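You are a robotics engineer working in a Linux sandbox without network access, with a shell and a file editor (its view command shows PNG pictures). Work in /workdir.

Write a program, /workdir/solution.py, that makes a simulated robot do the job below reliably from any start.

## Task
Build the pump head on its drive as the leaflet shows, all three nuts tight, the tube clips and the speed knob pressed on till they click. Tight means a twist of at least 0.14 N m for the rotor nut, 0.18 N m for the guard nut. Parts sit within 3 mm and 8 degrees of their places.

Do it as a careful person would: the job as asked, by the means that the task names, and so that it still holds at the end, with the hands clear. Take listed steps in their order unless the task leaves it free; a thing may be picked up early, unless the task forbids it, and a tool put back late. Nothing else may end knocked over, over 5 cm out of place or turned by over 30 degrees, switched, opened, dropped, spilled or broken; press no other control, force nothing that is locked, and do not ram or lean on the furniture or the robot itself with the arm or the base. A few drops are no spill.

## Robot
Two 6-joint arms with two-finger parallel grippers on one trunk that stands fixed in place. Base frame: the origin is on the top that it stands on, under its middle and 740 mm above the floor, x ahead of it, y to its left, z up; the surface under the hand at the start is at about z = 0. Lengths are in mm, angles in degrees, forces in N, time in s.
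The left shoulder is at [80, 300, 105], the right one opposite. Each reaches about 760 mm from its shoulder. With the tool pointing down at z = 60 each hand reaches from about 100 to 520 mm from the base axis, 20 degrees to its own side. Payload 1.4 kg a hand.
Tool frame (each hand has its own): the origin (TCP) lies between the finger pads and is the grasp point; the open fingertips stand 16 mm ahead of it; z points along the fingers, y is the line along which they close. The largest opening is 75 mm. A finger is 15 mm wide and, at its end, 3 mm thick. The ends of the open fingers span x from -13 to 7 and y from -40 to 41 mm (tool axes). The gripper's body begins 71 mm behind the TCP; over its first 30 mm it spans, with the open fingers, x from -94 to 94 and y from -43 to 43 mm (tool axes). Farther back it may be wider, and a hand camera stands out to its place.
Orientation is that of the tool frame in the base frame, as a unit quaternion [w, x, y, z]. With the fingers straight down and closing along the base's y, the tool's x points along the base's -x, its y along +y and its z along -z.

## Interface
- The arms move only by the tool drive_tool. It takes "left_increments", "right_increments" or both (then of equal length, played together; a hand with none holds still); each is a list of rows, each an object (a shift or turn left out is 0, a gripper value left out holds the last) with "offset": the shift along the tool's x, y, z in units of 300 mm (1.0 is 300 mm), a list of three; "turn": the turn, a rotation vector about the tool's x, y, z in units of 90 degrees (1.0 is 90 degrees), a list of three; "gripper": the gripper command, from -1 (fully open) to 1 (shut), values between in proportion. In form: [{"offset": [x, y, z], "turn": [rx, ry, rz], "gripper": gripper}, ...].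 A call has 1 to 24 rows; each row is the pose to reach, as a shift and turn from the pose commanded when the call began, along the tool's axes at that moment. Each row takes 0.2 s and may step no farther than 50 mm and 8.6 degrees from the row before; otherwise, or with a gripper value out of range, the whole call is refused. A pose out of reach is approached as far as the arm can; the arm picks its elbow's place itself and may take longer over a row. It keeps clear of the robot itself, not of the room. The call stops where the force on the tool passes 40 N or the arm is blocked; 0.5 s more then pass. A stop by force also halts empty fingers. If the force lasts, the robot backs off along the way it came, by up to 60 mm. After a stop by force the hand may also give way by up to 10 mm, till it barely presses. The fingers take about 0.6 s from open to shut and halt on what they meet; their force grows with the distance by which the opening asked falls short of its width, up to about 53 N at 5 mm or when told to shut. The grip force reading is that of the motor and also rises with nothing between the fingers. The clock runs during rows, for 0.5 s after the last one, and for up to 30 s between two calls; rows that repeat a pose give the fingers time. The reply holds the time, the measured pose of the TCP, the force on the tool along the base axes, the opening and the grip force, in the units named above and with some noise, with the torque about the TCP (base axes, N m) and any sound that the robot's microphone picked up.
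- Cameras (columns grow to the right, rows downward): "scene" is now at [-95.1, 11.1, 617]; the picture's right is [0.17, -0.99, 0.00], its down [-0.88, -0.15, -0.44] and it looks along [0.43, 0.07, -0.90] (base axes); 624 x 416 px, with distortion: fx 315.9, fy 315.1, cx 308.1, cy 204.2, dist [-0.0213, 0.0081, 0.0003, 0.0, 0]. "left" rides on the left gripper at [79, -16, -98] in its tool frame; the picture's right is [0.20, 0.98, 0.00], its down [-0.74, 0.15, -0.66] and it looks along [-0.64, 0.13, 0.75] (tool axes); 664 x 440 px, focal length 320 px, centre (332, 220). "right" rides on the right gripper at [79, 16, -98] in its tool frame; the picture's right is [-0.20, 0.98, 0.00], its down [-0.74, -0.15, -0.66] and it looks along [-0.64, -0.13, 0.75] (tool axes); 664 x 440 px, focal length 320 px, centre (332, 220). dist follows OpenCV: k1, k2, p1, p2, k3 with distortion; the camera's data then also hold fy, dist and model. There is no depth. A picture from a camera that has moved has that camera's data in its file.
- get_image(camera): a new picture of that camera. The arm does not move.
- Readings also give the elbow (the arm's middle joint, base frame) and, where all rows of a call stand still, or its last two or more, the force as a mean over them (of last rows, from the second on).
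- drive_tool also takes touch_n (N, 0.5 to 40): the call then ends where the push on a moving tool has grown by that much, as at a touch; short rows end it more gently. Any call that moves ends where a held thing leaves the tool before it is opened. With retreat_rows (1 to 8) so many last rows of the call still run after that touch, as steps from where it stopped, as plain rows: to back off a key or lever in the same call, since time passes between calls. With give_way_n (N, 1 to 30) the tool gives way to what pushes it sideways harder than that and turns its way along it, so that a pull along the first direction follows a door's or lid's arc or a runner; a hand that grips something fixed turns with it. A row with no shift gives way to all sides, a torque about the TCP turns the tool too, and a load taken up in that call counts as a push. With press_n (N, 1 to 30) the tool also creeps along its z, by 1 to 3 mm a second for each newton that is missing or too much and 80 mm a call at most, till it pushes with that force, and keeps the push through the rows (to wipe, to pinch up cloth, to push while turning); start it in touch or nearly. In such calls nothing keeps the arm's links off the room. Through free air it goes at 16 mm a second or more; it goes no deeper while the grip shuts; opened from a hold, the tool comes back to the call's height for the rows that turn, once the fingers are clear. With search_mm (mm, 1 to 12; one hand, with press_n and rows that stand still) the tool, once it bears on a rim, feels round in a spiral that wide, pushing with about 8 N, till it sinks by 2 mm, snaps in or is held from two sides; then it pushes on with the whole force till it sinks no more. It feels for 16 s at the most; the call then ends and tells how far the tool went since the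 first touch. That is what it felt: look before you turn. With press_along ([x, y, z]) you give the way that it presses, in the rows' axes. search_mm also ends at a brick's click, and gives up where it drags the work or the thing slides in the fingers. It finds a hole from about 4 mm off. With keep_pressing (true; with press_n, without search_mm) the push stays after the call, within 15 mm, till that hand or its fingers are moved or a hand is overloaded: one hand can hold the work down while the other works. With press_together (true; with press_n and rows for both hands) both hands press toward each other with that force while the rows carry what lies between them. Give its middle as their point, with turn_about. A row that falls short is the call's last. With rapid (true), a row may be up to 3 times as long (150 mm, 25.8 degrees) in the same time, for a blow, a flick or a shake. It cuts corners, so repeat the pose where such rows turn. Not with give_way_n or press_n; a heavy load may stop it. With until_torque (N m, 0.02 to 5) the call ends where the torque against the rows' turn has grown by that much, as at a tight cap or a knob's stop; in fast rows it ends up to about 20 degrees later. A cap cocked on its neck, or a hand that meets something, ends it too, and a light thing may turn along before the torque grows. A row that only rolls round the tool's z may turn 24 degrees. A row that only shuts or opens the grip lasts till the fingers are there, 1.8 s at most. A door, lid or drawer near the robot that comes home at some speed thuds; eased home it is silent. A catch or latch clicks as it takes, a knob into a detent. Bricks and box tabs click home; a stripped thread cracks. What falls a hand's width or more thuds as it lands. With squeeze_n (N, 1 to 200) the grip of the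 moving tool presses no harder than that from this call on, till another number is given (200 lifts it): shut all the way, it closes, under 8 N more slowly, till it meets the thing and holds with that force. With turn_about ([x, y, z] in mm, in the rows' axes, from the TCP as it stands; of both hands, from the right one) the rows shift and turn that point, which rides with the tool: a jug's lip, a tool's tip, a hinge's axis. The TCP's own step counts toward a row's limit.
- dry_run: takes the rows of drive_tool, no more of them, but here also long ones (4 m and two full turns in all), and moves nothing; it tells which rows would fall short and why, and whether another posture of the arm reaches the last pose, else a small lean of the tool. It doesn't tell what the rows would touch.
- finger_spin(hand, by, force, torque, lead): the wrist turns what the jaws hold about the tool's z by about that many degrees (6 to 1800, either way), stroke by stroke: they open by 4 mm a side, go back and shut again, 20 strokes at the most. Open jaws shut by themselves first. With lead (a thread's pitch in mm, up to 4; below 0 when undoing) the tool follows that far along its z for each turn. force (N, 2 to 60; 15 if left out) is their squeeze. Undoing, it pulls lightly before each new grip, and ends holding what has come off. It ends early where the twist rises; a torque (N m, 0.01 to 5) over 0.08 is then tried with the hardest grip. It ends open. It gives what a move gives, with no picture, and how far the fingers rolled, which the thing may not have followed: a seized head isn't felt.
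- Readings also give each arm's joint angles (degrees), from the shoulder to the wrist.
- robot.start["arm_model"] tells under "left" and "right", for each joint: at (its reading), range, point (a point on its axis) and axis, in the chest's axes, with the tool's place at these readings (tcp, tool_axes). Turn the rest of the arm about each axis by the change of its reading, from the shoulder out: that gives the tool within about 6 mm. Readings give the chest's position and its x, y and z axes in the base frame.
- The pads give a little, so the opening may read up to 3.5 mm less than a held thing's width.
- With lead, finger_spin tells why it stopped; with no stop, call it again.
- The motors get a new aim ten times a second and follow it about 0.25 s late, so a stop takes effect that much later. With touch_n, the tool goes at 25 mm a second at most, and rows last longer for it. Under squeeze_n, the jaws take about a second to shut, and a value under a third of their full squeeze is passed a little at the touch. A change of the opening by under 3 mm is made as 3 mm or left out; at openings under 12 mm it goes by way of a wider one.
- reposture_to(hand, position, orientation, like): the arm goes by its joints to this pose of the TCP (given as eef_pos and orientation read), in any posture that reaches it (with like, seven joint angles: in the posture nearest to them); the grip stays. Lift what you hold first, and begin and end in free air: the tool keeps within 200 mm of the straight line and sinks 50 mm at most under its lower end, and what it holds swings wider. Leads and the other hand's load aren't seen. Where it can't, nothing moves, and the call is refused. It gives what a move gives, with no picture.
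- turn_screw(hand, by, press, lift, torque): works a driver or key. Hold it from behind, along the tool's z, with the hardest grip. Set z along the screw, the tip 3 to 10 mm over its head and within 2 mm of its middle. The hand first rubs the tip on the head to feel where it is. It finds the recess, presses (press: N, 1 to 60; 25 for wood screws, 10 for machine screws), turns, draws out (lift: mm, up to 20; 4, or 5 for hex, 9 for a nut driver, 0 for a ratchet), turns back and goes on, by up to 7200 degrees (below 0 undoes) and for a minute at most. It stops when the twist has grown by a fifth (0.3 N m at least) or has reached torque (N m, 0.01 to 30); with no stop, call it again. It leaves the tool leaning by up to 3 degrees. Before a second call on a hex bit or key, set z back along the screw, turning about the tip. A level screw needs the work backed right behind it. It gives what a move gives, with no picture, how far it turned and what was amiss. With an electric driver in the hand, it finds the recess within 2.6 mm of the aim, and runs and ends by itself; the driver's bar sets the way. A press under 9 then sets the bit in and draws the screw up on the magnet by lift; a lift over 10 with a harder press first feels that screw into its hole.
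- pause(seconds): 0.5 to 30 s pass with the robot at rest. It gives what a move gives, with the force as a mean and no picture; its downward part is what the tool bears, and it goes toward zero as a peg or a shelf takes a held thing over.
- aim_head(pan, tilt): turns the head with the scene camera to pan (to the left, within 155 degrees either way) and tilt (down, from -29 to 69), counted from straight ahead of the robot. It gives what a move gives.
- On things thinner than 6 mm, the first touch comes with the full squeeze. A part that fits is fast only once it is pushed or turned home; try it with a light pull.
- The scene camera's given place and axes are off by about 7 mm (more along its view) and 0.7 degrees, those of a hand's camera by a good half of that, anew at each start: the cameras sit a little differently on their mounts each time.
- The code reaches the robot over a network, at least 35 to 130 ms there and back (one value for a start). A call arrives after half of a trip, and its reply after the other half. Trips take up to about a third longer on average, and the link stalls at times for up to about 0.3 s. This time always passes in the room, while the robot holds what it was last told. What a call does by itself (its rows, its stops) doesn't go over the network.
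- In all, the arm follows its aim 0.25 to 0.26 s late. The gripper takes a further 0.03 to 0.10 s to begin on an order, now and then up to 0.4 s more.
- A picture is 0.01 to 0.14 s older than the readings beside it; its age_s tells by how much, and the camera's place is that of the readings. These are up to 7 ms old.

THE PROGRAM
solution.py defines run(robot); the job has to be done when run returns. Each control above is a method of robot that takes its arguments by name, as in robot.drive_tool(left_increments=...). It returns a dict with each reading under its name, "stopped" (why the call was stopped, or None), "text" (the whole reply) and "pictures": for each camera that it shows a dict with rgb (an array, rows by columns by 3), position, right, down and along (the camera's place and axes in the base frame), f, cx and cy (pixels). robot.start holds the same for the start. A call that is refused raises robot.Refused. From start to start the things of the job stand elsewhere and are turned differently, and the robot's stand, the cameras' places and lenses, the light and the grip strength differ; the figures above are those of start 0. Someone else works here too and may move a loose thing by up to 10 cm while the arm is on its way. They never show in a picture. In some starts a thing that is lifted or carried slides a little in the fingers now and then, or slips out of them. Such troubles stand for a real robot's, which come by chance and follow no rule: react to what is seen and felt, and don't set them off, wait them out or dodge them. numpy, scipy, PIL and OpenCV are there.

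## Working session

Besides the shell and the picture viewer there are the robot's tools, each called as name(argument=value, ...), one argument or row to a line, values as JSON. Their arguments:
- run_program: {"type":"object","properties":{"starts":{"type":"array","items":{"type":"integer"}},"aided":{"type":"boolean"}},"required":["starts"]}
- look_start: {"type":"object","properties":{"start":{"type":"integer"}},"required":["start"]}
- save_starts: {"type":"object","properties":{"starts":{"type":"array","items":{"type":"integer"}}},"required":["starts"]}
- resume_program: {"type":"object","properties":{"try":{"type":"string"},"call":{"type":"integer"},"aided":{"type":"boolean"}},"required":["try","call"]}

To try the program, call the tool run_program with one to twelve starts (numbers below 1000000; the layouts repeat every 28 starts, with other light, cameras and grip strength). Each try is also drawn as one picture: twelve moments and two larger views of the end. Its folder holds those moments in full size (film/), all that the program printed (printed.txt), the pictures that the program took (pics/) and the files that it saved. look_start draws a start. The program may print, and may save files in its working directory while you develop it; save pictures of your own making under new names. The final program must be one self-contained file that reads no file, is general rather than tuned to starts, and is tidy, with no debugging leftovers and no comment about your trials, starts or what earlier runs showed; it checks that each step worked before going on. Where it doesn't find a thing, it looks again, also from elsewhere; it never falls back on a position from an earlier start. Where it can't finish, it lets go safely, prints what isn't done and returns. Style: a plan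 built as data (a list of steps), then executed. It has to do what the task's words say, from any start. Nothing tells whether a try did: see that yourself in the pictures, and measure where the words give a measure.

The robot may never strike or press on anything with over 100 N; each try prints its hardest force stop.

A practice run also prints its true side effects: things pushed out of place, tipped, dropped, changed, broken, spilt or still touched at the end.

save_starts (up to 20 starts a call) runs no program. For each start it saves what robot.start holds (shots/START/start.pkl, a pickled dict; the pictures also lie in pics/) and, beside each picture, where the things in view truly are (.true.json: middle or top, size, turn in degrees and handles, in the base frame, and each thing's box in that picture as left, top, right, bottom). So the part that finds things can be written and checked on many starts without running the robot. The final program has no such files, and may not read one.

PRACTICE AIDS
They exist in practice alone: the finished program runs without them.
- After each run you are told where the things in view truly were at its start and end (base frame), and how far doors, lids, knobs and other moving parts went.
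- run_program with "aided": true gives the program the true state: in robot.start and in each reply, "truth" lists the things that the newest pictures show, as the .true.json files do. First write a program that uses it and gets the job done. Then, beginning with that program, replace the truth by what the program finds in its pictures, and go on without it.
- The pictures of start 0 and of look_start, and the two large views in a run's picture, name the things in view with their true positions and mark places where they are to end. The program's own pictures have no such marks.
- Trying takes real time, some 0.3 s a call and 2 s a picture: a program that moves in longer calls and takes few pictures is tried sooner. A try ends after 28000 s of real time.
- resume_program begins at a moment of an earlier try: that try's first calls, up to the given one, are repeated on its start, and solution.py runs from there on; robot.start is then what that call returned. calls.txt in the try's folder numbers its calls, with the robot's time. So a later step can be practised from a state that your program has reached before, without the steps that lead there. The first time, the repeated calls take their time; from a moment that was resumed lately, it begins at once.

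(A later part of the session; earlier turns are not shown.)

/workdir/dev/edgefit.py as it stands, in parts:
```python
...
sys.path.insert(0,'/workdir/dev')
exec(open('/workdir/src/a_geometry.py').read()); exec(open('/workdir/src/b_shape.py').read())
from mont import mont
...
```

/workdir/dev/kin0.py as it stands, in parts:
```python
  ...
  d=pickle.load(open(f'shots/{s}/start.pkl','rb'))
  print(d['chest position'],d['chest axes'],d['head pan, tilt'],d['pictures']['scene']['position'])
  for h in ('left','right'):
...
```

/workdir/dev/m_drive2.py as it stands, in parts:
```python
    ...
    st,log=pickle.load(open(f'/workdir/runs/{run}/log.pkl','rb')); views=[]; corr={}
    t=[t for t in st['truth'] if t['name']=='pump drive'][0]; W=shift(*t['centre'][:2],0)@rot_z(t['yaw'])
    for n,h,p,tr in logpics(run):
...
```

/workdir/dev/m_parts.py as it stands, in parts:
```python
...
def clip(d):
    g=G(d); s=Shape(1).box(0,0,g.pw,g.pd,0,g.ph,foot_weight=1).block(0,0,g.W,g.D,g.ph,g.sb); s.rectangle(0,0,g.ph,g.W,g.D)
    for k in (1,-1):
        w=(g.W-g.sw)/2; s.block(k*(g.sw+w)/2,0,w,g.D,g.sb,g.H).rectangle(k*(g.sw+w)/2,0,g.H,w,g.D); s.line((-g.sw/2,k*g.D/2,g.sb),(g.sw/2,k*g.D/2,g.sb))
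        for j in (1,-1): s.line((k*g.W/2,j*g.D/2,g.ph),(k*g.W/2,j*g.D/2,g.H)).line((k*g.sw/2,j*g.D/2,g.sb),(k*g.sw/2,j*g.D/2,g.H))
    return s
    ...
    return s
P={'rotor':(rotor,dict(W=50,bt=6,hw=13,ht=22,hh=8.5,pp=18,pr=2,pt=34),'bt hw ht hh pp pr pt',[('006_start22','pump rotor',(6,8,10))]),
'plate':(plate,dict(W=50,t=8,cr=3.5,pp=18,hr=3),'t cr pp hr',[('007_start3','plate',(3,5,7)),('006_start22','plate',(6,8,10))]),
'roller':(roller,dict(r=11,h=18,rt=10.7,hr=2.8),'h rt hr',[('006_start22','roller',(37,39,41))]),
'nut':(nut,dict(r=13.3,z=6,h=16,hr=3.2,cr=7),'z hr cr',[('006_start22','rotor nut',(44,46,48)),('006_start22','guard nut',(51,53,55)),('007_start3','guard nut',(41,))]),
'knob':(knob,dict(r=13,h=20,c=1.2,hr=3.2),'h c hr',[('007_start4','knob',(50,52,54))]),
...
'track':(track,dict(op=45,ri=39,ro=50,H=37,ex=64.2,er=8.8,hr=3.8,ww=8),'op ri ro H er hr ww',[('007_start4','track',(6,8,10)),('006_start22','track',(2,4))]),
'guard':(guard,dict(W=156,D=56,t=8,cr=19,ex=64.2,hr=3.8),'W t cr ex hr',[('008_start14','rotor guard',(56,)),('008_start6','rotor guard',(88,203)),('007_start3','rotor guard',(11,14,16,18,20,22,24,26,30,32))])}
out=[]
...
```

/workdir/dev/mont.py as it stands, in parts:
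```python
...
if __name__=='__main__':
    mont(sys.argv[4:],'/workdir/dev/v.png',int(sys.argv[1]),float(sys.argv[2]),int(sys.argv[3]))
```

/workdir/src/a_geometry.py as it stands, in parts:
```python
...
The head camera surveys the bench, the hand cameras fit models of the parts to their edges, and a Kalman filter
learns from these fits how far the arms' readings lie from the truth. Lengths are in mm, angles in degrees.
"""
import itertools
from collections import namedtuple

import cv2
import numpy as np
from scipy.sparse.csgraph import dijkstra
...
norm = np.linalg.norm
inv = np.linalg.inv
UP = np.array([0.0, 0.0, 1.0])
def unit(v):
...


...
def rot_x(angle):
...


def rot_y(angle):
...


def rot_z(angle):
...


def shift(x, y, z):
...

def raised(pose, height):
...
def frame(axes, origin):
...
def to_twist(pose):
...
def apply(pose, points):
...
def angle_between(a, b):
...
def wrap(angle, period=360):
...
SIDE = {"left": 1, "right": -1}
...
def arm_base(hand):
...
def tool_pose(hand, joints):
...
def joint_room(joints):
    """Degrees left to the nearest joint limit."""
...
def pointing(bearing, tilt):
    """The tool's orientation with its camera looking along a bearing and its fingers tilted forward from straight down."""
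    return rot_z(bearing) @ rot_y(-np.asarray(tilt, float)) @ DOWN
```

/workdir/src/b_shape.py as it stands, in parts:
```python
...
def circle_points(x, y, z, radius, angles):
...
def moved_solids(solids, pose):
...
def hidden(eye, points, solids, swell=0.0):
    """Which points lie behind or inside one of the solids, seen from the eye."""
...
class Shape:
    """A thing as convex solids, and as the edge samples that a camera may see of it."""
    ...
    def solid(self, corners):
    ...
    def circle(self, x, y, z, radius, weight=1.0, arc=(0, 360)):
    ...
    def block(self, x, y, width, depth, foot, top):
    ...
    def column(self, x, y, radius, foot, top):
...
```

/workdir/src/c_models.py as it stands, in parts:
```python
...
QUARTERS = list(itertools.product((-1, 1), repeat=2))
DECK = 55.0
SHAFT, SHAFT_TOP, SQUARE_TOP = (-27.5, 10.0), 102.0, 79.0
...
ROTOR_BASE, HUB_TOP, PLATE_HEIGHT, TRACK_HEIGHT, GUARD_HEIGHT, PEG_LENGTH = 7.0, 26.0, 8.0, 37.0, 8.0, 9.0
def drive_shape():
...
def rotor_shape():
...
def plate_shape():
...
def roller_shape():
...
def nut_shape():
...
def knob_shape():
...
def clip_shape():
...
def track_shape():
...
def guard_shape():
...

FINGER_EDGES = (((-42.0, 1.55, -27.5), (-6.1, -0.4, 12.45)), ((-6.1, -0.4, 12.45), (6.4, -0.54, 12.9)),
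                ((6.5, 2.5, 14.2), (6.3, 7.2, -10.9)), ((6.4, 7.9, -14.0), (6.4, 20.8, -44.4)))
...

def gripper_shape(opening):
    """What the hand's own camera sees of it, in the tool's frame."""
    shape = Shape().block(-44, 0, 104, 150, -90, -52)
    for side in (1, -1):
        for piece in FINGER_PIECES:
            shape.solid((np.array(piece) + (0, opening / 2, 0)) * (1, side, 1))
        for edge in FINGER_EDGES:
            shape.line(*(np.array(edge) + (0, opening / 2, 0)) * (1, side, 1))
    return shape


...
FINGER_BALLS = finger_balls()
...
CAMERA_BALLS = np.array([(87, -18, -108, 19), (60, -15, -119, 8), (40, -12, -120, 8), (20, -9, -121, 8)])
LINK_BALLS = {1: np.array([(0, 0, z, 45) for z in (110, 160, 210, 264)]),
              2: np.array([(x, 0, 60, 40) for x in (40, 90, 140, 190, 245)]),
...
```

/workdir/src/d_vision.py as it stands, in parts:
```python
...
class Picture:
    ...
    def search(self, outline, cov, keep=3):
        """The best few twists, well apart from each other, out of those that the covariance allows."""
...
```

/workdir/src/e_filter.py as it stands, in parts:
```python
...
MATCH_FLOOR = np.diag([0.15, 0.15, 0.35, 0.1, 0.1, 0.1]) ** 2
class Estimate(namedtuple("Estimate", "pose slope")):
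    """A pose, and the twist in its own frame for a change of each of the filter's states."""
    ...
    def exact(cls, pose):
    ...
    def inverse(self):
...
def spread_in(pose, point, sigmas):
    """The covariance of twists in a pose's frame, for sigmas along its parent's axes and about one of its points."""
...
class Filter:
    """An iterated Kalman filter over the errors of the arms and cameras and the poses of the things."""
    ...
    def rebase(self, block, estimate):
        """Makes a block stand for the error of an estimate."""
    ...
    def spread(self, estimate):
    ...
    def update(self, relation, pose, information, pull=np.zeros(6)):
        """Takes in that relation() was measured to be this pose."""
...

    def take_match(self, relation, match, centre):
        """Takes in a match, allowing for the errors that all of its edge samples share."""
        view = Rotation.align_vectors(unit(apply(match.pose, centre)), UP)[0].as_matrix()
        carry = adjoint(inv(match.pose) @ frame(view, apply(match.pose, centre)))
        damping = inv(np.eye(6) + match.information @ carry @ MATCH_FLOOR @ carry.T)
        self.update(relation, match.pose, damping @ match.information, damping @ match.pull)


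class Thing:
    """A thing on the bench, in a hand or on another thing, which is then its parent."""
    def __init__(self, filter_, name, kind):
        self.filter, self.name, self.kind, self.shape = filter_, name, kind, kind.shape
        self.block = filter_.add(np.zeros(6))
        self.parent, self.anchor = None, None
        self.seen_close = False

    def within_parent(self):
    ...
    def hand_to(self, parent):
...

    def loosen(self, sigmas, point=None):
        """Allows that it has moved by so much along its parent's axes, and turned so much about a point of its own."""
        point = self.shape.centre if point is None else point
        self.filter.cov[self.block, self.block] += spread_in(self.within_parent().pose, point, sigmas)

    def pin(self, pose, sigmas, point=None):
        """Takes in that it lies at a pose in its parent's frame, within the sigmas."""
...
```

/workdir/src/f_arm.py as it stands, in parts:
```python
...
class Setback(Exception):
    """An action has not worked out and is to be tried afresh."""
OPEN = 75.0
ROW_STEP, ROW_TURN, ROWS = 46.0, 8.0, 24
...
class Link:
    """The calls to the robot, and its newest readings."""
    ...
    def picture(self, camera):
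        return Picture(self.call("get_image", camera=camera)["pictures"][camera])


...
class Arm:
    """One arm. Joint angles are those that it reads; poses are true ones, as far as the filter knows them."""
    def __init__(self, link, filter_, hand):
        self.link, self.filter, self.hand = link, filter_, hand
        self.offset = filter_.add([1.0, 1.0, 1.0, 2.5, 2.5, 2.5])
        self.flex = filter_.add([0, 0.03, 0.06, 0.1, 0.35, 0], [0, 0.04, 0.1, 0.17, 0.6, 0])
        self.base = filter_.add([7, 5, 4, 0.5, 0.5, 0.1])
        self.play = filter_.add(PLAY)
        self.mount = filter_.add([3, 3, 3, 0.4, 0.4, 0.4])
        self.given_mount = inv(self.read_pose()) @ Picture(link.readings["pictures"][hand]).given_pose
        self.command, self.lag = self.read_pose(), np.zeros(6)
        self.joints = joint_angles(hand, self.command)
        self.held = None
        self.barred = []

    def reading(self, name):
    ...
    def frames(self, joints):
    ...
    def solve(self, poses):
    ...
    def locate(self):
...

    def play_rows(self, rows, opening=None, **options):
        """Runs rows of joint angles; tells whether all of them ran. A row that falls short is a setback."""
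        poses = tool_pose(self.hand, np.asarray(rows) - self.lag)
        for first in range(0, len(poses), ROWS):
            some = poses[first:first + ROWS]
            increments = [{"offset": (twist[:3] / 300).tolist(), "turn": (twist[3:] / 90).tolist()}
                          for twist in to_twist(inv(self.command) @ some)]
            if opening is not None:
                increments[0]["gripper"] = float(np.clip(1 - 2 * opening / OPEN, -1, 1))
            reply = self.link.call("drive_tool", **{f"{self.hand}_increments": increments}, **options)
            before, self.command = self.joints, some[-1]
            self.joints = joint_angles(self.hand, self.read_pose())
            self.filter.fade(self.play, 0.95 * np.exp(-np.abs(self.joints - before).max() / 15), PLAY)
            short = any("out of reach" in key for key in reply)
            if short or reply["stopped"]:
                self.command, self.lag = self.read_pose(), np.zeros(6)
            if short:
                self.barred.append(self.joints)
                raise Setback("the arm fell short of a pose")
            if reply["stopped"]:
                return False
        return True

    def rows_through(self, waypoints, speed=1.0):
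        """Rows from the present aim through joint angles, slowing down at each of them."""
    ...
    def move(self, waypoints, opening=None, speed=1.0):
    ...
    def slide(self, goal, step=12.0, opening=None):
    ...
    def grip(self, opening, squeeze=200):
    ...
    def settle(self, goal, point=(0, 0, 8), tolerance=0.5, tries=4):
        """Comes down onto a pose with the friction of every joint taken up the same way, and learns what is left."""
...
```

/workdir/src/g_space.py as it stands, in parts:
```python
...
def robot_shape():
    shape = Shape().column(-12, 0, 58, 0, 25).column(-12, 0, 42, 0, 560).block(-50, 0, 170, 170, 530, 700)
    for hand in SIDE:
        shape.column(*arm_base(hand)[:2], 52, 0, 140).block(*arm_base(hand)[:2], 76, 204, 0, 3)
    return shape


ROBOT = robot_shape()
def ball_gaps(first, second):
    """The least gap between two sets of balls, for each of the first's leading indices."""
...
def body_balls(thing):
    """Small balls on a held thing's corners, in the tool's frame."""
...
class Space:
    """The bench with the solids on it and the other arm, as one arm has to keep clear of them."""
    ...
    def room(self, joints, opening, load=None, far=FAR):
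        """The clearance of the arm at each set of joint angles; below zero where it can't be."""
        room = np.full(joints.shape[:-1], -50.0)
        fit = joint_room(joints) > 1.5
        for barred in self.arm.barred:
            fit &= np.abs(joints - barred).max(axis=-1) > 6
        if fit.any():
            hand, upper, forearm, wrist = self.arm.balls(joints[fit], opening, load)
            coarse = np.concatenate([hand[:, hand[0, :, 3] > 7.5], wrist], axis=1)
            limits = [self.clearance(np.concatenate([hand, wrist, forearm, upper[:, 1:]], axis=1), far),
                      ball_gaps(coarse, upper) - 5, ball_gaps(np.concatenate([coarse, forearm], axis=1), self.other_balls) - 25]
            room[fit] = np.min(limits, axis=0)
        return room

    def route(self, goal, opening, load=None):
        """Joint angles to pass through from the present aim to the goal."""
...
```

```bash
cd /workdir && python - <<'E'
s=open('src/g_space.py').read()
s=s.replace("Shape().column(-12, 0, 58, 0, 25).column(-12, 0, 42, 0, 560).block(-50, 0, 170, 170, 530, 700)","Shape().column(0, 0, 57, 0, 14).column(0, 0, 48, 0, 35).column(0, 0, 36, 0, 560).block(-50, 0, 170, 170, 530, 700)")
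s=s.replace("shape.column(*arm_base(hand)[:2], 52, 0, 140)","shape.column(*arm_base(hand)[:2], 58, 0, 140)")
s=s.replace("coarse = np.concatenate([hand[:, hand[0, :, 3] > 7.5], wrist], axis=1)","coarse = np.concatenate([hand[:, :2 * len(FINGER_BALLS):3], hand[:, hand[0, :, 3] > 12], wrist], axis=1)")
s=s.replace("forearm, upper[:, 1:]], axis=1), far)","forearm, upper[:, 3:]], axis=1), far)").replace("ball_gaps(coarse, upper) - 5,","ball_gaps(coarse, upper),")
open('src/g_space.py','w').write(s)
s=open('src/c_models.py').read()
s=s.replace("[(0, 0, z, 45) for z in (110, 160, 210, 264)]","[(0, 0, z, 48) for z in (20, 70, 120, 170, 220, 264)]")
s=s.replace('''FINGER_EDGES =''','''Grasp = namedtuple("Grasp", "pose width point tilt cost")
Rest = namedtuple("Rest", "turn period tipping cost")
Kind = namedtuple("Kind", "shape turns grasps rests squeeze colour")
ROUND = rot_z(np.arange(0, 360, 15))


def grasps(grips, tilts, depths):
    """Tool poses for grips (point, bearing, width, cost), with the point at each depth along the fingers."""
    return [Grasp(shift(*point) @ pointing(bearing, tilt) @ shift(0, 0, -depth), width, point, tilt, cost + depth_cost)
            for point, bearing, width, cost in grips for depth, depth_cost in depths for tilt in tilts]


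def resting(shape, turn):
    """The pose of a turned shape that stands on z = 0 with its centre over the origin."""
    centre = apply(turn, shape.centre)
    return shift(-centre[0], -centre[1], -apply(turn, shape.corners)[:, 2].min()) @ turn


def part_kinds():
    steep, around = range(-20, 51, 10), range(-180, 180, 10)
    quarters, halves = rot_z([0, 90, 180, 270]), rot_z([0, 180])
    shallow, small = ((12.5, 1), (11, 0), (9.5, 0)), ((6, 0), (10, 2), (14, 6))
    upright, overturned, on_side = Rest(np.eye(4), 0, 30, 0), Rest(rot_y(180), 0, 30, 0), Rest(rot_y(90), 360, 20, 4)
    wall = [(circle_points(0, 0, 26, 45.5, 90 + turn), turn + back, 11.1, abs(turn) / 12)
            for turn in (0, -20, 20, -40, 40) for back in (0, 180)]
    clip_grips = [((0, 0, 20), 90, 20, 0), ((0, 0, 20), 0, 16, 1)]
    end_on = [Grasp(shift(0, 0, 15) @ rot_x(90) @ pointing(0, tilt) @ shift(0, 0, -8), 30, (0, 0, 15), tilt, 5)
              for tilt in around]
    nut = (ROUND, grasps([((0, 0, 10), 0, 26.6, 0)], around, small),
           [upright._replace(tipping=20), overturned, on_side._replace(tipping=10), Rest(rot_y(43), 360, 0, None),
            Rest(rot_y(65), 360, 0, None)], 20)
    return {
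        "rotor": Kind(rotor_shape(), quarters, grasps([((0, 0, 4.5), 0, 50, 0)], steep, shallow),
                      [Rest(np.eye(4), 90, 0, 0)], 35, "steel"),
        "plate": Kind(plate_shape(), quarters, grasps([((0, 0, 5), 0, 50, 0)], steep, shallow),
                      [Rest(np.eye(4), 90, 0, 0)], 30, "black"),
        "track": Kind(track_shape(), rot_z([0]), grasps(wall, steep, ((4, 0), (9, 2))), [Rest(np.eye(4), 360, 0, 0)], 45, "teal"),
        "guard": Kind(guard_shape(), halves, grasps([((x, 0, 4), 0, 56, abs(x) / 4) for x in (0, -15, 15)], steep,
                                                    ((7, 0), (10, 1), (13, 3))), [Rest(np.eye(4), 180, 0, 0)], 40, "orange"),
        "roller": Kind(roller_shape(), np.concatenate([ROUND, ROUND @ shift(0, 0, 18) @ rot_y(180)]),
                       grasps([((0, 0, 10), 0, 22, 0)], around, small), [upright, on_side._replace(period=180)], 20, "white"),
        "brass nut": Kind(nut_shape(), *nut, "brass"),
        "black nut": Kind(nut_shape(), *nut, "black"),
        "knob": Kind(knob_shape(), ROUND, grasps([((0, 0, 11), 0, 26, 0)], around, small),
                     [upright, overturned, on_side], 25, "grey"),
        **{f"{colour} clip": Kind(clip_shape(), halves, grasps(clip_grips, around, small) + end_on,
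                                  [Rest(rot_x(90), 360, 20, 0), Rest(rot_y(90), 360, 20, 2), Rest(rot_x(180), 180, 0, None),
                                   Rest(np.eye(4), 180, 0, 8)], 25, colour) for colour in ("blue", "red")},
    }


KINDS = part_kinds()
KINDS["drive"] = Kind(drive_shape(), rot_z([0]), [], [Rest(np.eye(4), 360, 0, 0)], 0, "cream")

FINGER_EDGES =''')
open('src/c_models.py','w').write(s)
E
cat > src/h_bench.py <<'E'


# ---------------------------------------------------------------- the bench as the program knows it

GOOD_MATCH = 0.42
SLACK_LOOSE, SLACK_HELD = (3, 3, 0.5, 1, 1, 5), (3, 0.3, 3, 1, 8, 1)
VIEW_RAY = unit(np.array([0.0, -0.2, 1.0]))


class Bench:
    """The arms and the things, and the looks that keep their estimates true."""

    def __init__(self, robot):
        self.link, self.filter = Link(robot), Filter()
        self.arms = [Arm(self.link, self.filter, hand) for hand in SIDE]
        self.head_mount = self.filter.add([5, 5, 8, 0.6, 0.6, 0.6])
        self.things = []
        self.drive = self.add("drive", "drive")

    def add(self, name, kind):
        self.things.append(Thing(self.filter, name, KINDS[kind]))
        return self.things[-1]

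    def placed(self, but=()):
        return [thing for thing in self.things if thing.anchor is not None and thing not in but]

    def other(self, arm):
        return self.arms[1 - self.arms.index(arm)]

    def space(self, arm, but=(), alone=False):
        """What an arm has to keep clear of; alone, the other arm counts as parked."""
        other = self.other(arm)
        balls = np.concatenate(other.balls(parked(other) if alone else other.joints, OPEN))
        return Space(arm, [(thing.shape, thing.pose) for thing in self.placed([arm.held, *but])], balls[balls[:, 3] > 7])

    def blockers(self, eye, shape, pose, but=(), arm=None):
        """The solids that may hide a shape from a camera, in the camera's frame."""
        target = apply(inv(eye) @ pose, shape.centre)
        bodies = [(thing.shape, inv(eye) @ thing.pose) for thing in self.placed(but)]
        solids = [moved_solids(gripper_shape(round(arm.opening, 1)).solids, inv(arm.lens().pose))] if arm else []
        for body, place in bodies:
            centre = apply(place, body.centre)
            nearest = unit(target) * np.clip(centre @ unit(target), 0, norm(target))
            if norm(centre - nearest) < body.radius + shape.radius:
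                solids.append(moved_solids(body.solids, place))
        return np.concatenate(solids + [np.zeros((0, FACES, 4))])

    def see_fingers(self, arm, picture):
        shape, expected = gripper_shape(round(arm.opening, 1)), arm.lens().inverse()
        found = picture.match(shape, [(expected.pose, self.filter.spread(expected) + MATCH_FLOOR)], [])
        if found and found[0][0].quality > 0.6:
            self.filter.take_match(lambda: arm.lens().inverse(), found[0][0], (0, 0, 0), 2.5)

    def see(self, arm, picture, thing, slack=None):
        """Matches a thing near where it is expected. True if it is there, False if not, None if out of sight."""
        def relation():
            return arm.camera().inverse() @ thing.locate()

        slack = (SLACK_HELD if thing is arm.held else SLACK_LOOSE) if slack is None else slack
        expected = relation()
        tight = self.filter.spread(expected) + MATCH_FLOOR
        loose = tight + spread_in(thing.within_parent().pose, thing.shape.centre, slack)
        blockers = self.blockers(arm.camera().pose, thing.shape, thing.pose, [thing], arm)
        outline = picture.outline(thing.shape, expected.pose, blockers)
        if outline.weights.sum() < 22 or outline.share < 0.15:
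            return None
        stayed = picture.match(thing.shape, [(expected.pose, tight)], blockers, 2)
        moved = picture.match(thing.shape, [(expected.pose, loose)], blockers, 2)
        if not stayed or not moved:
            return None
        match = stayed[0][0]
        has_moved = moved[0][0].quality > match.quality + 0.06
        if has_moved:
            match = moved[0][0]
        if match.quality < GOOD_MATCH + 0.05 * has_moved:
            return False
        if has_moved:
            thing.loosen(slack)
        self.filter.take_match(relation, match, thing.shape.centre)
        return True

    def look(self, arm, things):
        """Takes a picture and matches the things in it, in this order."""
        picture = arm.picture()
        return {thing: self.see(arm, picture, thing) for thing in things}

    def supports(self, point):
        """The heights at which something might stand near a point."""
        heights = {0.0}
        for thing in self.placed():
            local = apply(inv(thing.pose), point)
            if thing.name in TOPS and np.all(np.abs(local[:2]) < np.array(TOPS[thing.name][:2]) + 12):
                heights.add(round(thing.pose[2, 3] + TOPS[thing.name][2], 1))
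        return sorted(heights)

    def guesses(self, thing, eye, reach):
        """Poses with sigmas in which a thing might rest on the line of sight to where it is thought to be."""
        shape, sight = thing.shape, thing.centre - eye
        step = float(np.clip(900 / shape.radius, 10, 30))
        for rest in thing.kind.rests:
            stand = resting(shape, rest.turn)
            tilting = 8 if rest.cost is None and rest.period == 360 else 1.5
            for height in [10.0, 0.0] if thing.name == "guard" else self.supports(thing.centre):
                place = eye + sight * (height + apply(stand, shape.centre)[2] - eye[2]) / sight[2]
                for yaw in np.arange(0, max(rest.period, 1), step):
                    yield (shift(place[0], place[1], height) @ rot_z(yaw) @ stand,
                           (reach, reach, 0.3 * tilting, tilting, tilting, 0.4 * step if rest.period else 0.01))

    def identify(self, arm, picture, thing, reach):
        """Finds how a thing rests, within a reach of where it is thought to be. Gives the quality of the match."""
        camera = arm.camera()
        guesses, drafts = [], {}
        for pose, sigmas in self.guesses(thing, thing.seen_from, reach):
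            expected = camera.inverse() @ Estimate.exact(pose)
            guesses.append((expected.pose, self.filter.spread(expected) + spread_in(pose, thing.shape.centre, sigmas)))
            drafts[id(expected.pose)] = pose, sigmas
        blockers = self.blockers(camera.pose, thing.shape, thing.pose, [thing], arm)
        found = picture.match(thing.shape, guesses, blockers, 8)
        if not found or found[0][0].quality < GOOD_MATCH:
            return 0.0
        match, guess, _ = found[0]
        thing.put(*drafts[id(guess)])
        self.filter.take_match(lambda: arm.camera().inverse() @ thing.locate(), match, thing.shape.centre)
        thing.hand_to(None)
        thing.seen_close = True
        return match.quality

    def travel(self, arm, joints, opening=None):
        """Brings an arm to joint angles on a free way, after parking the other one."""
        other = self.other(arm)
        if np.abs(other.joints - parked(other)).max() > 10 and np.abs(joints - parked(arm)).max() > 10:
            self.travel(other, parked(other))
        load = body_balls(arm.held) if arm.held else None
        for _ in range(4):
            way = self.space(arm).route(joints, max(arm.opening, opening or 0), load)
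            if arm.admits(arm.rows_through(way)):
                return arm.move(way, opening)
        raise Setback("the robot's own body is in the arm's way")

    def viewpoints(self, arm, thing, distance, earlier=(), point=None):
        """Joint angles from which an arm's camera sees a thing well and not as before, with their costs."""
        point = thing.centre if point is None else point
        bearings, tilts = np.meshgrid(np.arange(0, 360, 15), (-15, 0, 15, 30, 45, 60))
        poses, lens = pointing(bearings.ravel(), tilts.ravel()), arm.lens().pose
        sights = (poses @ lens)[:, :3, :3] @ VIEW_RAY
        poses[:, :3, 3] = point - sights * distance - (poses @ lens)[:, :3, 3]
        joints = arm.solve(poses)
        room = self.space(arm, alone=True).room(joints, OPEN, body_balls(arm.held) if arm.held else None)
        costs = (np.abs(angle_between(sights, -UP) - 35) / 12 + np.abs(joints - arm.joints).max(axis=1) / 60
                 + np.maximum(20 - joint_room(joints), 0) / 8 + np.maximum(25 - room, 0) / 6)
        for sight in earlier:
            costs += 8 * np.exp(-angle_between(sights, sight) / 20)
        samples = apply(thing.pose, thing.shape.corners[::len(thing.shape.corners) // 30 + 1]) + UP
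        solids = np.concatenate([moved_solids(other.shape.solids, other.pose) for other in self.placed([thing])]
                                + [ROBOT.solids])
        return sorted(((costs[i] + 12 * hidden(point - sights[i] * distance, samples, solids).mean(), arm, joints[i], sights[i])
                       for i in np.flatnonzero((room > 8) & (joint_room(joints) > 4))), key=lambda view: view[0])

    def go_to_view(self, thing, distance, earlier, arms=None, point=None):
        """Brings a camera to a new view of a thing, and notes its line of sight among the earlier ones."""
        for farther in (1, 1.4, 1.9):
            views = sorted((view for arm in arms or self.arms
                            for view in self.viewpoints(arm, thing, distance * farther, earlier, point)), key=lambda view: view[0])
            for _, arm, joints, sight in views[:3]:
                try:
                    self.travel(arm, joints, None if arm.held else OPEN)
                except Setback:
                    continue
                earlier.append(sight)
                return arm
        raise Setback(f"no view of the {thing.name} is in reach")


TOPS = {"drive": (112, 70, DECK), "board": (92, 65, 14.0), "guard": (78, 28, GUARD_HEIGHT)}


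def parked(arm):
    return np.array([50.0 * SIDE[arm.hand], 2, -2, -25, 0, 0])
E
cat > src/j_carry.py <<'E'


# ---------------------------------------------------------------- choosing grasps

Site = namedtuple("Site", "pose heights tipping cost pressed")
Hold = namedtuple("Hold", "cost turn gap lean")
Leg = namedtuple("Leg", "arm grasp take put site")
LIFT = (0, 5, 20, 45)
LEG_COST = 25.0
LOWEST = np.array([(87, 0, -108, 19), (-84, 0, -46, 11), (4, 0, 12, 1.5), (-4, 0, 12, 1.5)])


def posture_costs(arm, poses, heights):
    """Costs of tool poses that are left straight upward, from the joints' room and the bench top alone."""
    room = joint_room(arm.solve(raised(poses[None], np.array([0, heights[-1]]).reshape((2,) + (1,) * (poses.ndim - 2))))).min(axis=0)
    above = (apply(poses, LOWEST[:, :3])[..., 2] - LOWEST[:, 3]).min(axis=-1)
    tilt = np.degrees(np.arctan2(-poses[..., 2, 0], -poses[..., 2, 2]))
    costs = np.maximum(16 - room, 0) ** 2 / 25 + ((tilt - 10) / 22) ** 2 + (np.degrees(poses[..., 2, 1]) / 8) ** 2
    return np.where((room > 4) & (above > 0.8) & (poses[..., 2, 2] < -0.3), costs, np.inf)


def crowding_costs(space, poses, heights, opening):
    room = space.room(space.arm.solve(raised(poses[None], np.array(heights, float)[:, None])), opening, far=10)
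    costs = 12 * np.exp((0.8 - room[1:].min(axis=0)) / 2) + 3 * np.exp((0.8 - room[0]) / 1.5)
    return np.where(room.min(axis=0) > 0.6, costs, np.inf)


def best_hold(space, site, turns, grasp_pose, width, gaps=(7, 3)):
    """The best of a thing's like turns for a grasp at a site, and how far the fingers can open there."""
    poses = site.pose @ turns @ grasp_pose
    costs = posture_costs(space.arm, poses, site.heights)
    some = np.argsort(costs)[:np.isfinite(costs).sum()]
    best = Hold(np.inf, None, 0, 0)
    for extra, gap_ in enumerate(gaps):
        some = some[costs[some] + 4 * extra < best.cost]
        if len(some):
            total = costs[some] + 4 * extra + crowding_costs(space, poses[some], site.heights, min(width + 2 * gap_, OPEN))
            if total.min() < best.cost:
                best = Hold(total.min(), turns[some[total.argmin()]], gap_, 0)
    return best


class CarryPlanner:
    """Finds the grasps that bring a thing from one site to another, by way of resting sites if need be."""

    def __init__(self, bench, thing, sites, shunned):
        self.kind, self.sites = thing.kind, sites
        self.spaces = [bench.space(arm, [thing], alone=True) for arm in bench.arms]
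        grasps_ = self.kind.grasps
        self.own_costs = np.array([grasp.cost for grasp in grasps_], float)
        poses = np.array([grasp.pose for grasp in grasps_])
        self.costs = np.array([[posture_costs(arm, site.pose @ self.kind.turns[:, None] @ poses, site.heights).min(axis=0)
                                for arm in bench.arms] for site in sites])
        for arm, index, cost in shunned:
            self.costs[0, bench.arms.index(arm), index] += cost
        self.extra = {(0, bench.arms.index(arm), index): cost for arm, index, cost in shunned}
        self.holds = {}
        index = {(tuple(apply(grasp.pose, (0, 10, 0)).round(2) - grasp.pose[:3, 3].round(2)), tuple(grasp.point),
                  round(norm(grasp.pose[:3, 3] - grasp.point)), grasp.tilt): i for i, grasp in enumerate(grasps_)}
        self.leaned = {lean: np.array([index.get(key[:3] + (wrap(key[3] + lean),), i) for key, i in index.items()])
                       for lean in (0, -10, 10, -20, 20, -30, 30)}

    def _put_costs(self):
        """For each site, arm and grasp the cost of letting go there, and the lean with which the thing is let go."""
        leans = np.array(list(self.leaned))
        tipping = np.array([site.tipping for site in self.sites])[:, None, None]
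        costs = np.array([np.where(abs(lean) <= tipping, self.costs[:, :, others] + abs(lean) / 5, np.inf)
                          for lean, others in self.leaned.items()])
        return costs.min(axis=0) + self.own_costs, leans[costs.argmin(axis=0)]

    def _check(self, key):
        site, arm, index = key
        grasp = self.kind.grasps[index]
        gaps = (3,) if site == len(self.sites) - 1 else (7, 3)
        self.holds[key] = best_hold(self.spaces[arm], self.sites[site], self.kind.turns, grasp.pose, grasp.width, gaps)
        self.costs[key] = self.holds[key].cost + self.extra.get(key, 0)

    def first_leg(self):
        """The first leg of the cheapest way and that way's cost; clearances are checked only where it leads."""
        while True:
            put, leans = self._put_costs()
            count = len(self.sites)
            legs = (self.costs.reshape(count, 1, -1) + put.reshape(1, count, -1))
            weights = legs.min(axis=2) + LEG_COST + np.array([site.cost for site in self.sites])
            lengths, before = dijkstra(weights, indices=0, return_predecessors=True)
            if not np.isfinite(lengths[-1]):
                return None, np.inf
            way = [count - 1]
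            while way[0]:
                way.insert(0, before[way[0]])
            keys = []
            for source, target in zip(way, way[1:]):
                arm, index = np.unravel_index(legs[source, target].argmin(), put.shape[1:])
                lean = leans[target, arm, index]
                keys.append(((source, arm, index), (target, arm, self.leaned[lean][index]), lean))
            unchecked = [key for take, put_, _ in keys for key in (take, put_) if key not in self.holds]
            if not unchecked:
                take, put_, lean = keys[0]
                return Leg(self.spaces[take[1]].arm, take[2], self.holds[take], self.holds[put_]._replace(lean=lean),
                           self.sites[put_[0]]), lengths[-1]
            for key in unchecked:
                self._check(key)
E
cat > src/k_skills.py <<'E'


# ---------------------------------------------------------------- taking, putting and fitting

Seat = namedtuple("Seat", "parent pose entry")


def seat_site(seat):
    return Site(seat.parent.pose @ seat.pose, (0, 5, seat.entry / 2 + 5, seat.entry + 14), 0, 0, False)


def inspect(bench, thing):
    """Looks at a loose thing from close by until it is clear how it lies."""
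    earlier = []
    for reach in (6, 12, 20):
        arm = bench.go_to_view(thing, 150 + 1.2 * thing.shape.radius, earlier)
        picture = arm.picture()
        bench.see(arm, picture, bench.drive)
        if bench.identify(arm, picture, thing, reach):
            return arm
    raise Setback(f"the {thing.name} is not where it was seen")


def take(bench, thing, leg):
    """Grasps a thing, lifts it and makes sure how it sits in the fingers."""
    arm, grasp = leg.arm, thing.kind.grasps[leg.grasp]
    thing.relabel(leg.take.turn)
    opening = min(grasp.width + 2 * leg.take.gap, OPEN)
    bench.travel(arm, arm.solve(raised(thing.pose @ grasp.pose, LIFT[-1])), OPEN)
    if bench.look(arm, [thing])[thing] is False:
        raise Setback(f"the {thing.name} has moved")
    goal = thing.pose @ grasp.pose
    over = np.clip(apply(thing.pose, thing.shape.corners)[:, 2].max() + 4 - apply(goal, (0, 0, 14))[2], 12, 30)
    arm.slide(raised(goal, over + 8), 20, opening)
    arm.settle(raised(goal, over), tolerance=0.3 + leg.take.gap / 7, tries=3)
    if bench.look(arm, [thing])[thing] is False:
        raise Setback(f"the {thing.name} has moved")
    goal = thing.pose @ grasp.pose
    if norm((arm.pose - goal)[:2, 3]) > 0.6 + leg.take.gap / 7:
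        arm.settle(raised(goal, over), tolerance=0.3 + leg.take.gap / 7, tries=2)
    arm.slide(goal, 6)
    short = arm.pose[2, 3] - goal[2, 3]
    if short > 0.8:
        arm.slide(raised(goal, -min(short, 3)), 3)
    if arm.pose[2, 3] - goal[2, 3] > 3:
        raise Setback(f"the fingers came down on something beside the {thing.name}")
    thing.hand_to(arm)
    arm.held, arm.grasp = thing, grasp
    arm.grip(0, thing.kind.squeeze)
    if not holds(arm):
        raise Setback(f"the fingers have not closed on the {thing.name}")
    thing.loosen((0.6, 4, 0.6, 3, 1, 3), grasp.point)
    thing.pin(inv(grasp.pose), (50, 0.3, 50, 0.7, 50, 0.7), grasp.point)
    arm.slide(raised(goal, LIFT[-1]), 15)
    check_hold(bench, arm)


def holds(arm):
    return -4.5 < arm.opening - arm.grasp.width < 2.5


def check_hold(bench, arm, things=()):
    seen = bench.look(arm, [arm.held, *things])
    if not holds(arm) or seen[arm.held] is False:
        raise Setback(f"the {arm.held.name} has slipped")
    return seen


def let_go(bench, arm, parent, gap_=3, lift=45):
    thing = arm.held
    thing.hand_to(parent)
    arm.held = None
    arm.lag = arm.lag + (arm.joints - arm.aim) * 0
    arm.grip(min(arm.grasp.width + 2 * gap_, OPEN))
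    arm.slide(raised(arm.pose, lift), 12)


def carrying(arm, pose):
    """The tool's pose that puts the held thing at a pose."""
    return pose @ inv(arm.held.within_parent().pose)


SEARCH = [(0, 0), (0, 0), (1.2, 0), (-1.2, 0), (0, 1.0), (0, -1.0), (2.4, 0), (-2.4, 0)]


def engage(bench, arm, seat):
    """Brings the held thing over its seat and a little way on."""
    thing = arm.held
    hold = best_hold(bench.space(arm, alone=True), seat_site(seat), thing.kind.turns,
                     inv(thing.within_parent().pose), arm.grasp.width, (3,))
    if not np.isfinite(hold.cost):
        raise Setback(f"the {thing.name} can't reach its seat with this grasp")
    seat = seat._replace(pose=seat.pose @ hold.turn)
    family = [bench.drive] + [other for other in bench.placed([thing]) if other is seat.parent and other is not bench.drive]

    def place(height):
        return raised(seat.parent.pose @ seat.pose, height)

    def height():
        return thing.pose[2, 3] - place(0)[2, 3]

    bench.travel(arm, arm.solve(carrying(arm, place(seat.entry + 14))))
    check_hold(bench, arm, family)
    for ahead, aside in SEARCH:
        for _ in range(4):
            offset = shift(*(-unit(arm.pose[:3, 0] * (1, 1, 0)) * ahead + unit(arm.pose[:3, 1] * (1, 1, 0)) * aside))
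            arm.settle(carrying(arm, offset @ place(seat.entry + 4)), thing.within_parent().pose[:3, 3], 0.45)
            check_hold(bench, arm, family)
            miss = to_twist(inv(offset @ place(seat.entry + 4)) @ thing.pose)
            note("miss", miss)
            if norm(miss[:2]) < 0.6 and norm(miss[3:]) < 1.2:
                break
        arm.slide(carrying(arm, offset @ place(seat.entry - 8)), 3)
        note("down", to_twist(inv(place(seat.entry)) @ thing.pose), arm.reading("force"))
        if height() < seat.entry - 4:
            return seat
        wiggle(arm, 2.0, 0)
        note("wiggled", to_twist(inv(place(seat.entry)) @ thing.pose), arm.reading("force"))
        if height() < seat.entry - 4:
            return seat
        arm.slide(carrying(arm, place(seat.entry + 10)), 8)
    raise Setback(f"the {thing.name} did not go onto its seat")


def wiggle(arm, radius, twist):
    """Circles the command and twists it to and fro about the held thing's axis, keeping the push."""
    pivot, aim = shift(*arm.held.pose[:3, 3]), arm.frames(arm.aim)[6]
    turns = np.radians(np.arange(1, 13) * 60)
    swell = np.minimum(np.arange(1, 13) / 2, 1) * np.minimum(np.arange(11, -1, -1) / 4, 1)
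    moves = shift(radius * swell * np.cos(turns), radius * swell * np.sin(turns), 0) @ pivot @ rot_z(twist * swell * np.sin(turns * 0.75))
    arm.play_rows(arm.solve(moves @ inv(pivot) @ aim))


def sink(bench, arm, seat):
    """Lowers a thing that has gone onto its seat all the way."""
    thing, stuck = arm.held, 0
    home = seat.parent.pose @ seat.pose
    while stuck < 4:
        height = thing.pose[2, 3] - home[2, 3]
        goal = max(height - 12, -4)
        arm.slide(carrying(arm, raised(home, goal)), 4)
        reached = thing.pose[2, 3] - home[2, 3]
        note("sink", round(goal, 1), to_twist(inv(home) @ thing.pose), arm.reading("force"))
        if reached < 1.5:
            return
        if reached > goal + 5:
            stuck += 1
            wiggle(arm, 1.5, 2.5 * stuck)
    raise Setback(f"the {thing.name} is stuck on the way to its seat")


def fit(bench, thing, seat):
    inspect(bench, thing)
    leg, cost = CarryPlanner(bench, thing, [Site(thing.pose, LIFT, 0, 0, False), seat_site(seat)], []).first_leg()
    if leg is None:
        raise Setback(f"no grasp brings the {thing.name} to its seat")
    note("leg", leg.arm.hand, thing.kind.grasps[leg.grasp][1:], round(cost, 1), leg.take.gap)
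    take(bench, thing, leg)
    seat = engage(bench, leg.arm, seat)
    sink(bench, leg.arm, seat)
    let_go(bench, leg.arm, seat.parent)
    thing.loosen((1, 1, 2, 2, 2, 2))
    thing.pin(seat.pose, (0.25, 0.25, 1, 0.4, 0.4, 3))
    note("placed", bench.look(leg.arm, [bench.drive, thing]).values(), to_twist(inv(seat.pose) @ thing.within_parent().pose))
    return leg.arm
E
python - <<'E'
s=open('/workdir/src/e_filter.py').read()
s=s.replace("def take_match(self, relation, match, centre):","def take_match(self, relation, match, centre, doubt=1.0):").replace("carry @ MATCH_FLOOR @ carry.T)","carry @ MATCH_FLOOR @ carry.T * doubt ** 2)")
s=s.replace("        self.seen_close = False\n","        self.seen_close, self.seen_from = False, None\n")
s=s.replace('''    def loosen(self''','''    def relabel(self, turn):
        """Takes a like turn of the thing for its pose."""
        estimate = self.within_parent() @ Estimate.exact(turn)
        self.filter.rebase(self.block, estimate)
        self.anchor = estimate.pose

    def loosen(self''')
open('/workdir/src/e_filter.py','w').write(s)
s=open('/workdir/src/f_arm.py').read()
s=s.replace("        self.held = None\n","        self.held = self.grasp = None\n")
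s=s.replace('''            increments = [{"offset": (twist[:3] / 300).tolist(), "turn": (twist[3:] / 90).tolist()}
                          for twist in to_twist(inv(self.command) @ some)]
''','''            increments = self._increments(some)
''')
s=s.replace('''    def play_rows(self''','''    def _increments(self, poses):
        return [{"offset": (twist[:3] / 300).tolist(), "turn": (twist[3:] / 90).tolist()}
                for twist in to_twist(inv(self.command) @ poses)]

    def admits(self, rows):
        """Asks the robot whether it would let the arm through these rows, and bars the first that it wouldn't."""
        rows = np.asarray(rows)[np.unique(np.linspace(0, len(rows) - 1, ROWS).round().astype(int))]
        increments = self._increments(tool_pose(self.hand, rows - self.lag))
        objection = re.search(r"\\(row (\\d+): the arm would meet", self.link.call("dry_run", **{f"{self.hand}_increments": increments})["text"])
        if objection:
            self.barred.append(rows[int(objection.group(1)) - 1])
        return not objection

    def play_rows(self''')
open('/workdir/src/f_arm.py','w').write(s)
s=open('/workdir/src/a_geometry.py').read()
s=s.replace("import itertools\nfrom collections import namedtuple\n","import itertools\nimport re\nfrom collections import namedtuple\nfrom functools import lru_cache\n")
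open('/workdir/src/a_geometry.py','w').write(s)
s=open('/workdir/src/c_models.py').read()
s=s.replace("def gripper_shape(opening):","@lru_cache(maxsize=64)\ndef gripper_shape(opening):")
open('/workdir/src/c_models.py','w').write(s)
E
cat > dev/hooks.py <<'E'
# development hooks, exec'd after the program's source
import pickle,time,os,sys,traceback
sys.path.insert(0,'/workdir/dev')
from mont import mont
np.set_printoptions(precision=2,suppress=True,linewidth=200)
DEV=type('D',(),dict(n=0,t=0,pic=0,truth=[],items=[],log=[],cur=None,bench=None,calls=0))
def note(*a):
    with open('notes.txt','a') as f: print(f'[{DEV.calls} t{DEV.t:.0f} p{DEV.pic}]',*a,file=f)
_call=Link.call
def call(self,name,**k):
    r=_call(self,name,**k); DEV.calls+=1
    if 'time' in r: DEV.t=r['time']
    if r.get('truth'): DEV.truth=r['truth']
    DEV.log.append((name,k,{a:b for a,b in r.items() if a!='pictures'}))
    odd={a:b for a,b in r.items() if not any(a.endswith(e) for e in ('eef_pos','orientation','force','torque','opening','angles','elbow','z of','text','time','pictures','truth','tilt','chest position','chest axes')) and b}
    if odd and name!='dry_run': note('REPLY',name,odd)
    return r
Link.call=call
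def flush():
    p=DEV.cur
    if p is None: return
    im=cv2.resize((255*(p.rgb[:,:,::-1]/255)**.8).astype('u1'),None,fx=2,fy=2,interpolation=cv2.INTER_CUBIC)
    for uv,c in zip(DEV.items,itertools.cycle([(0,255,0),(255,0,255),(0,255,255),(255,255,0)])):
        for q in uv*2+.5: cv2.circle(im,tuple((q*16).astype(int)),11,c,-1,cv2.LINE_AA,4)
    cv2.imwrite(f'o{DEV.pic:03d}.jpg',im if p.size[0]==624 else im[::-1,::-1],[1,88]); DEV.items=[]; DEV.cur=None
_pic=Link.picture
def picture(self,camera):
    flush(); p=_pic(self,camera); DEV.pic+=1; DEV.cur=p
    if DEV.bench is not None: pickle.dump((camera,p.rgb.astype('u1'),p.given_pose,p.focal,p.middle,p.distortion,snapshot(DEV.bench),DEV.truth),open(f'k{DEV.pic:03d}.pkl','wb')) if os.environ.get('KEEP','1')=='1' else 0
    return p
Link.picture=picture
def snapshot(b):
    f=b.filter; u=f.used; ref=lambda p: None if p is None else (p.hand if isinstance(p,Arm) else b.things.index(p))
    return dict(mean=f.mean[:u].copy(),cov=f.cov[:u,:u].astype('f8'),readings={k:v for k,v in b.link.readings.items() if k not in('pictures','truth')},
      arms=[{**{k:getattr(a,k) for k in('given_mount','command','lag','joints','barred')},'held':ref(a.held),'grasp':a.grasp and tuple(a.grasp)} for a in b.arms],
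      things=[(t.name,[k for k in KINDS if KINDS[k] is t.kind][0],ref(t.parent),{k:v for k,v in vars(t).items() if k not in('filter','name','kind','shape','parent','block')}) for t in b.things])
def restore(b,s):
    for name,kind,_,_ in s['things'][len(b.things):]: b.add(name,kind)
    u=len(s['mean']); b.filter.mean[:u]=s['mean']; b.filter.cov[:u,:u]=s['cov']
    de=lambda p: None if p is None else ([a for a in b.arms if a.hand==p][0] if isinstance(p,str) else b.things[p])
    for t,(n,k,p,d) in zip(b.things,s['things']): vars(t).update(d); t.parent=de(p)
    for a,d in zip(b.arms,s['arms']): vars(a).update(d); a.held=de(d['held']); a.grasp=d['grasp'] and Grasp(*d['grasp'])
    b.link.readings={**b.link.readings,**s['readings']}
_tm=Filter.take_match
def take_match(self,relation,match,centre,doubt=1.0):
    DEV.last=(match,to_twist(shift(*-np.array(centre))@inv(relation().pose)@match.pose@shift(*centre))); _tm(self,relation,match,centre,doubt)
Filter.take_match=take_match
def show(bench,arm,picture,thing):
    eye=arm.camera().pose
    DEV.items.append(picture.outline(thing.shape,inv(eye)@thing.pose,bench.blockers(eye,thing.shape,thing.pose,[thing],arm)).pixels)
_see=Bench.see
def see(self,arm,picture,thing,*a,**k):
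    DEV.last=None; r=_see(self,arm,picture,thing,*a,**k)
    if r is not None: show(self,arm,picture,thing); note('   see',thing.name,r,*((round(DEV.last[0].quality,2),round(DEV.last[0].share,2),DEV.last[1].round(1)) if DEV.last else ()))
    return r
Bench.see=see
_id=Bench.identify
def identify(self,arm,picture,thing,*a,**k):
    r=_id(self,arm,picture,thing,*a,**k); show(self,arm,picture,thing); note('   identify',thing.name,r,thing.centre.round(1),'tilt',angle_between(thing.pose[:3,2],UP).round()); return r
Bench.identify=identify
_init=Bench.__init__
def init(self,robot): _init(self,robot); DEV.bench=self
Bench.__init__=init
def checkpoint(name): pickle.dump((DEV.calls,DEV.pic,snapshot(DEV.bench)),open(f'cp_{name}.pkl','wb')); note('CHECKPOINT',name,DEV.calls,'cpu',round(time.process_time()))
def finish(): flush(); pickle.dump(DEV.log,open('log.pkl','wb')); note('END cpu',round(time.process_time()))
E
cat > build.sh <<'E'
#!/bin/bash
# build.sh [tail.py]: with a tail, a development build
cd /workdir; cat src/*.py > solution.py
if [ -n "$1" ]; then cat dev/hooks.py $1 >> solution.py; fi
python -c "import ast;ast.parse(open('solution.py').read())" && wc -l solution.py
E
chmod +x build.sh
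cat > dev/x1.py <<'E'
NAMES={'pump drive':'drive','pump rotor':'rotor','rotor plate':'plate','roller':'roller','rotor nut':'brass nut','guard nut':'black nut','tube track':'track','rotor guard':'guard','speed knob':'knob','blue tube clip':'blue clip','red tube clip':'red clip'}
def seed(bench,truth):
    for t in truth:
        if t['name'] not in NAMES: continue
        k=NAMES[t['name']]; th=bench.drive if k=='drive' else bench.add(k,k)
        P=shift(*t['centre'])@rot_z(t['yaw'])@rot_x(t['tilt'])@shift(*-th.shape.centre)
        if k=='drive': P[2,3]=0
        th.put(P,(3,3,.05,.02,.02,1) if k=='drive' else (3,3,1,1,1,2)); th.seen_from=np.array([-95,0,617.])
    KINDS['leaflet']=Kind(Shape().solid(np.array([(489+.3*z+d,y,z) for z in (0,280) for y in (-150,275) for d in (0,20)])),None,[],[],0,None)
    bench.add('leaflet','leaflet').put(np.eye(4),[0]*6)
def calibrate(bench,arm):
    bench.see_fingers(arm,arm.picture()); earlier=[]
    for d in (280,240,200,220):
        bench.go_to_view(bench.drive,d,earlier,[arm],apply(bench.drive.pose,(-10,0,60))); p=arm.picture(); bench.see(arm,p,bench.drive,np.zeros(6)); bench.see_fingers(arm,p)
    m=bench.filter.mean; note(arm.hand,m[arm.offset],m[arm.base],m[arm.mount])
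def run(robot):
    bench=Bench(robot)
    try:
        for a in bench.arms: a.move([parked(a)])
        bench.link.call('aim_head',pan=0,tilt=55); bench.link.picture('scene'); seed(bench,DEV.truth)
        for a in bench.arms: calibrate(bench,a)
        by=lambda n:[t for t in bench.things if t.name==n]; d=bench.drive; rotor=by('rotor')[0]
        checkpoint('cal'); fit(bench,rotor,Seat(d,shift(*SHAFT,DECK),47)); checkpoint('rotor')
        for r,(i,j) in zip(by('roller'),QUARTERS): fit(bench,r,Seat(rotor,shift(18*i,18*j,7),27))
        checkpoint('rollers'); fit(bench,by('plate')[0],Seat(rotor,shift(0,0,26),21)); checkpoint('plate')
    except Exception: note(traceback.format_exc()); print(traceback.format_exc()[-600:])
    finally: finish()
E
./build.sh dev/x1.py; python - <<'E'
import json,glob
for s in (1,2,4,6,8,9,14,15,16,18):
    j=json.load(open(f'/workdir/shots/{s}/pics/000_scene.true.json')); j=j if isinstance(j,list) else j['things']
    print(s,[(t['name'][-6:],*map(int,t['centre'])) for t in j if t['name'] in('pump drive','pump rotor','roller','rotor plate')])
E
```

```text
1667 solution.py
1 [(' drive', 405, 67, 57), (' rotor', 347, 257, 17), (' plate', 298, 383, 4), ('roller', 180, -122, 9), ('roller', 375, -306, 9), ('roller', 217, -13, 9), ('roller', 173, 23, 9)]
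2 [(' drive', 347, 50, 57), (' rotor', 413, 227, 17), (' plate', 240, 225, 4), ('roller', 463, 26, 9), ('roller', 499, -166, 9), ('roller', 272, -237, 9), ('roller', 545, -210, 9)]
4 [(' drive', 379, 76, 57), (' rotor', 344, 299, 17), (' plate', 245, 269, 4), ('roller', 170, 7, 9), ('roller', 444, -76, 9), ('roller', 279, -72, 9), ('roller', 330, -139, 23)]
6 [(' drive', 365, 73, 57), (' rotor', 377, 252, 17), (' plate', 159, 140, 4), ('roller', 423, -142, 23), ('roller', 465, 103, 9), ('roller', 198, -183, 9), ('roller', 552, -178, 9)]
8 [(' drive', 365, 115, 57), (' rotor', 180, 243, 17), (' plate', 247, 358, 4), ('roller', 243, -96, 9), ('roller', 353, -289, 9), ('roller', 534, -157, 9), ('roller', 492, -229, 9)]
9 [(' drive', 365, 73, 57), (' rotor', 151, 154, 17), (' plate', 365, 480, 4), ('roller', 276, -102, 9), ('roller', 378, -272, 9), ('roller', 439, -191, 23), ('roller', 191, -132, 9)]
14 [(' drive', 365, -27, 57), (' rotor', 243, 136, 17), (' plate', 369, 161, 4), ('roller', 199, -253, 9), ('roller', 277, -48, 9), ('roller', 233, -202, 9), ('roller', 475, -152, 9)]
15 [(' drive', 373, 81, 57), (' rotor', 160, 234, 17), (' plate', 122, 78, 4), ('roller', 461, -284, 9), ('roller', 208, -185, 9), ('roller', 260, -155, 9), ('roller', 321, -305, 9)]
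16 [(' drive', 365, -27, 57), (' rotor', 404, 327, 17), (' plate', 220, 143, 4), ('roller', 161, -170, 9), ('roller', 159, 9, 9), ('roller', 235, -292, 9), ('roller', 319, -255, 23)]
18 [(' drive', 346, 21, 57), (' rotor', 198, 264, 17), (' plate', 167, 350, 4), ('roller', 111, -16, 9), ('roller', 150, 127, 9), ('roller', 372, 168, 9), ('roller', 406, -276, 23)]
```

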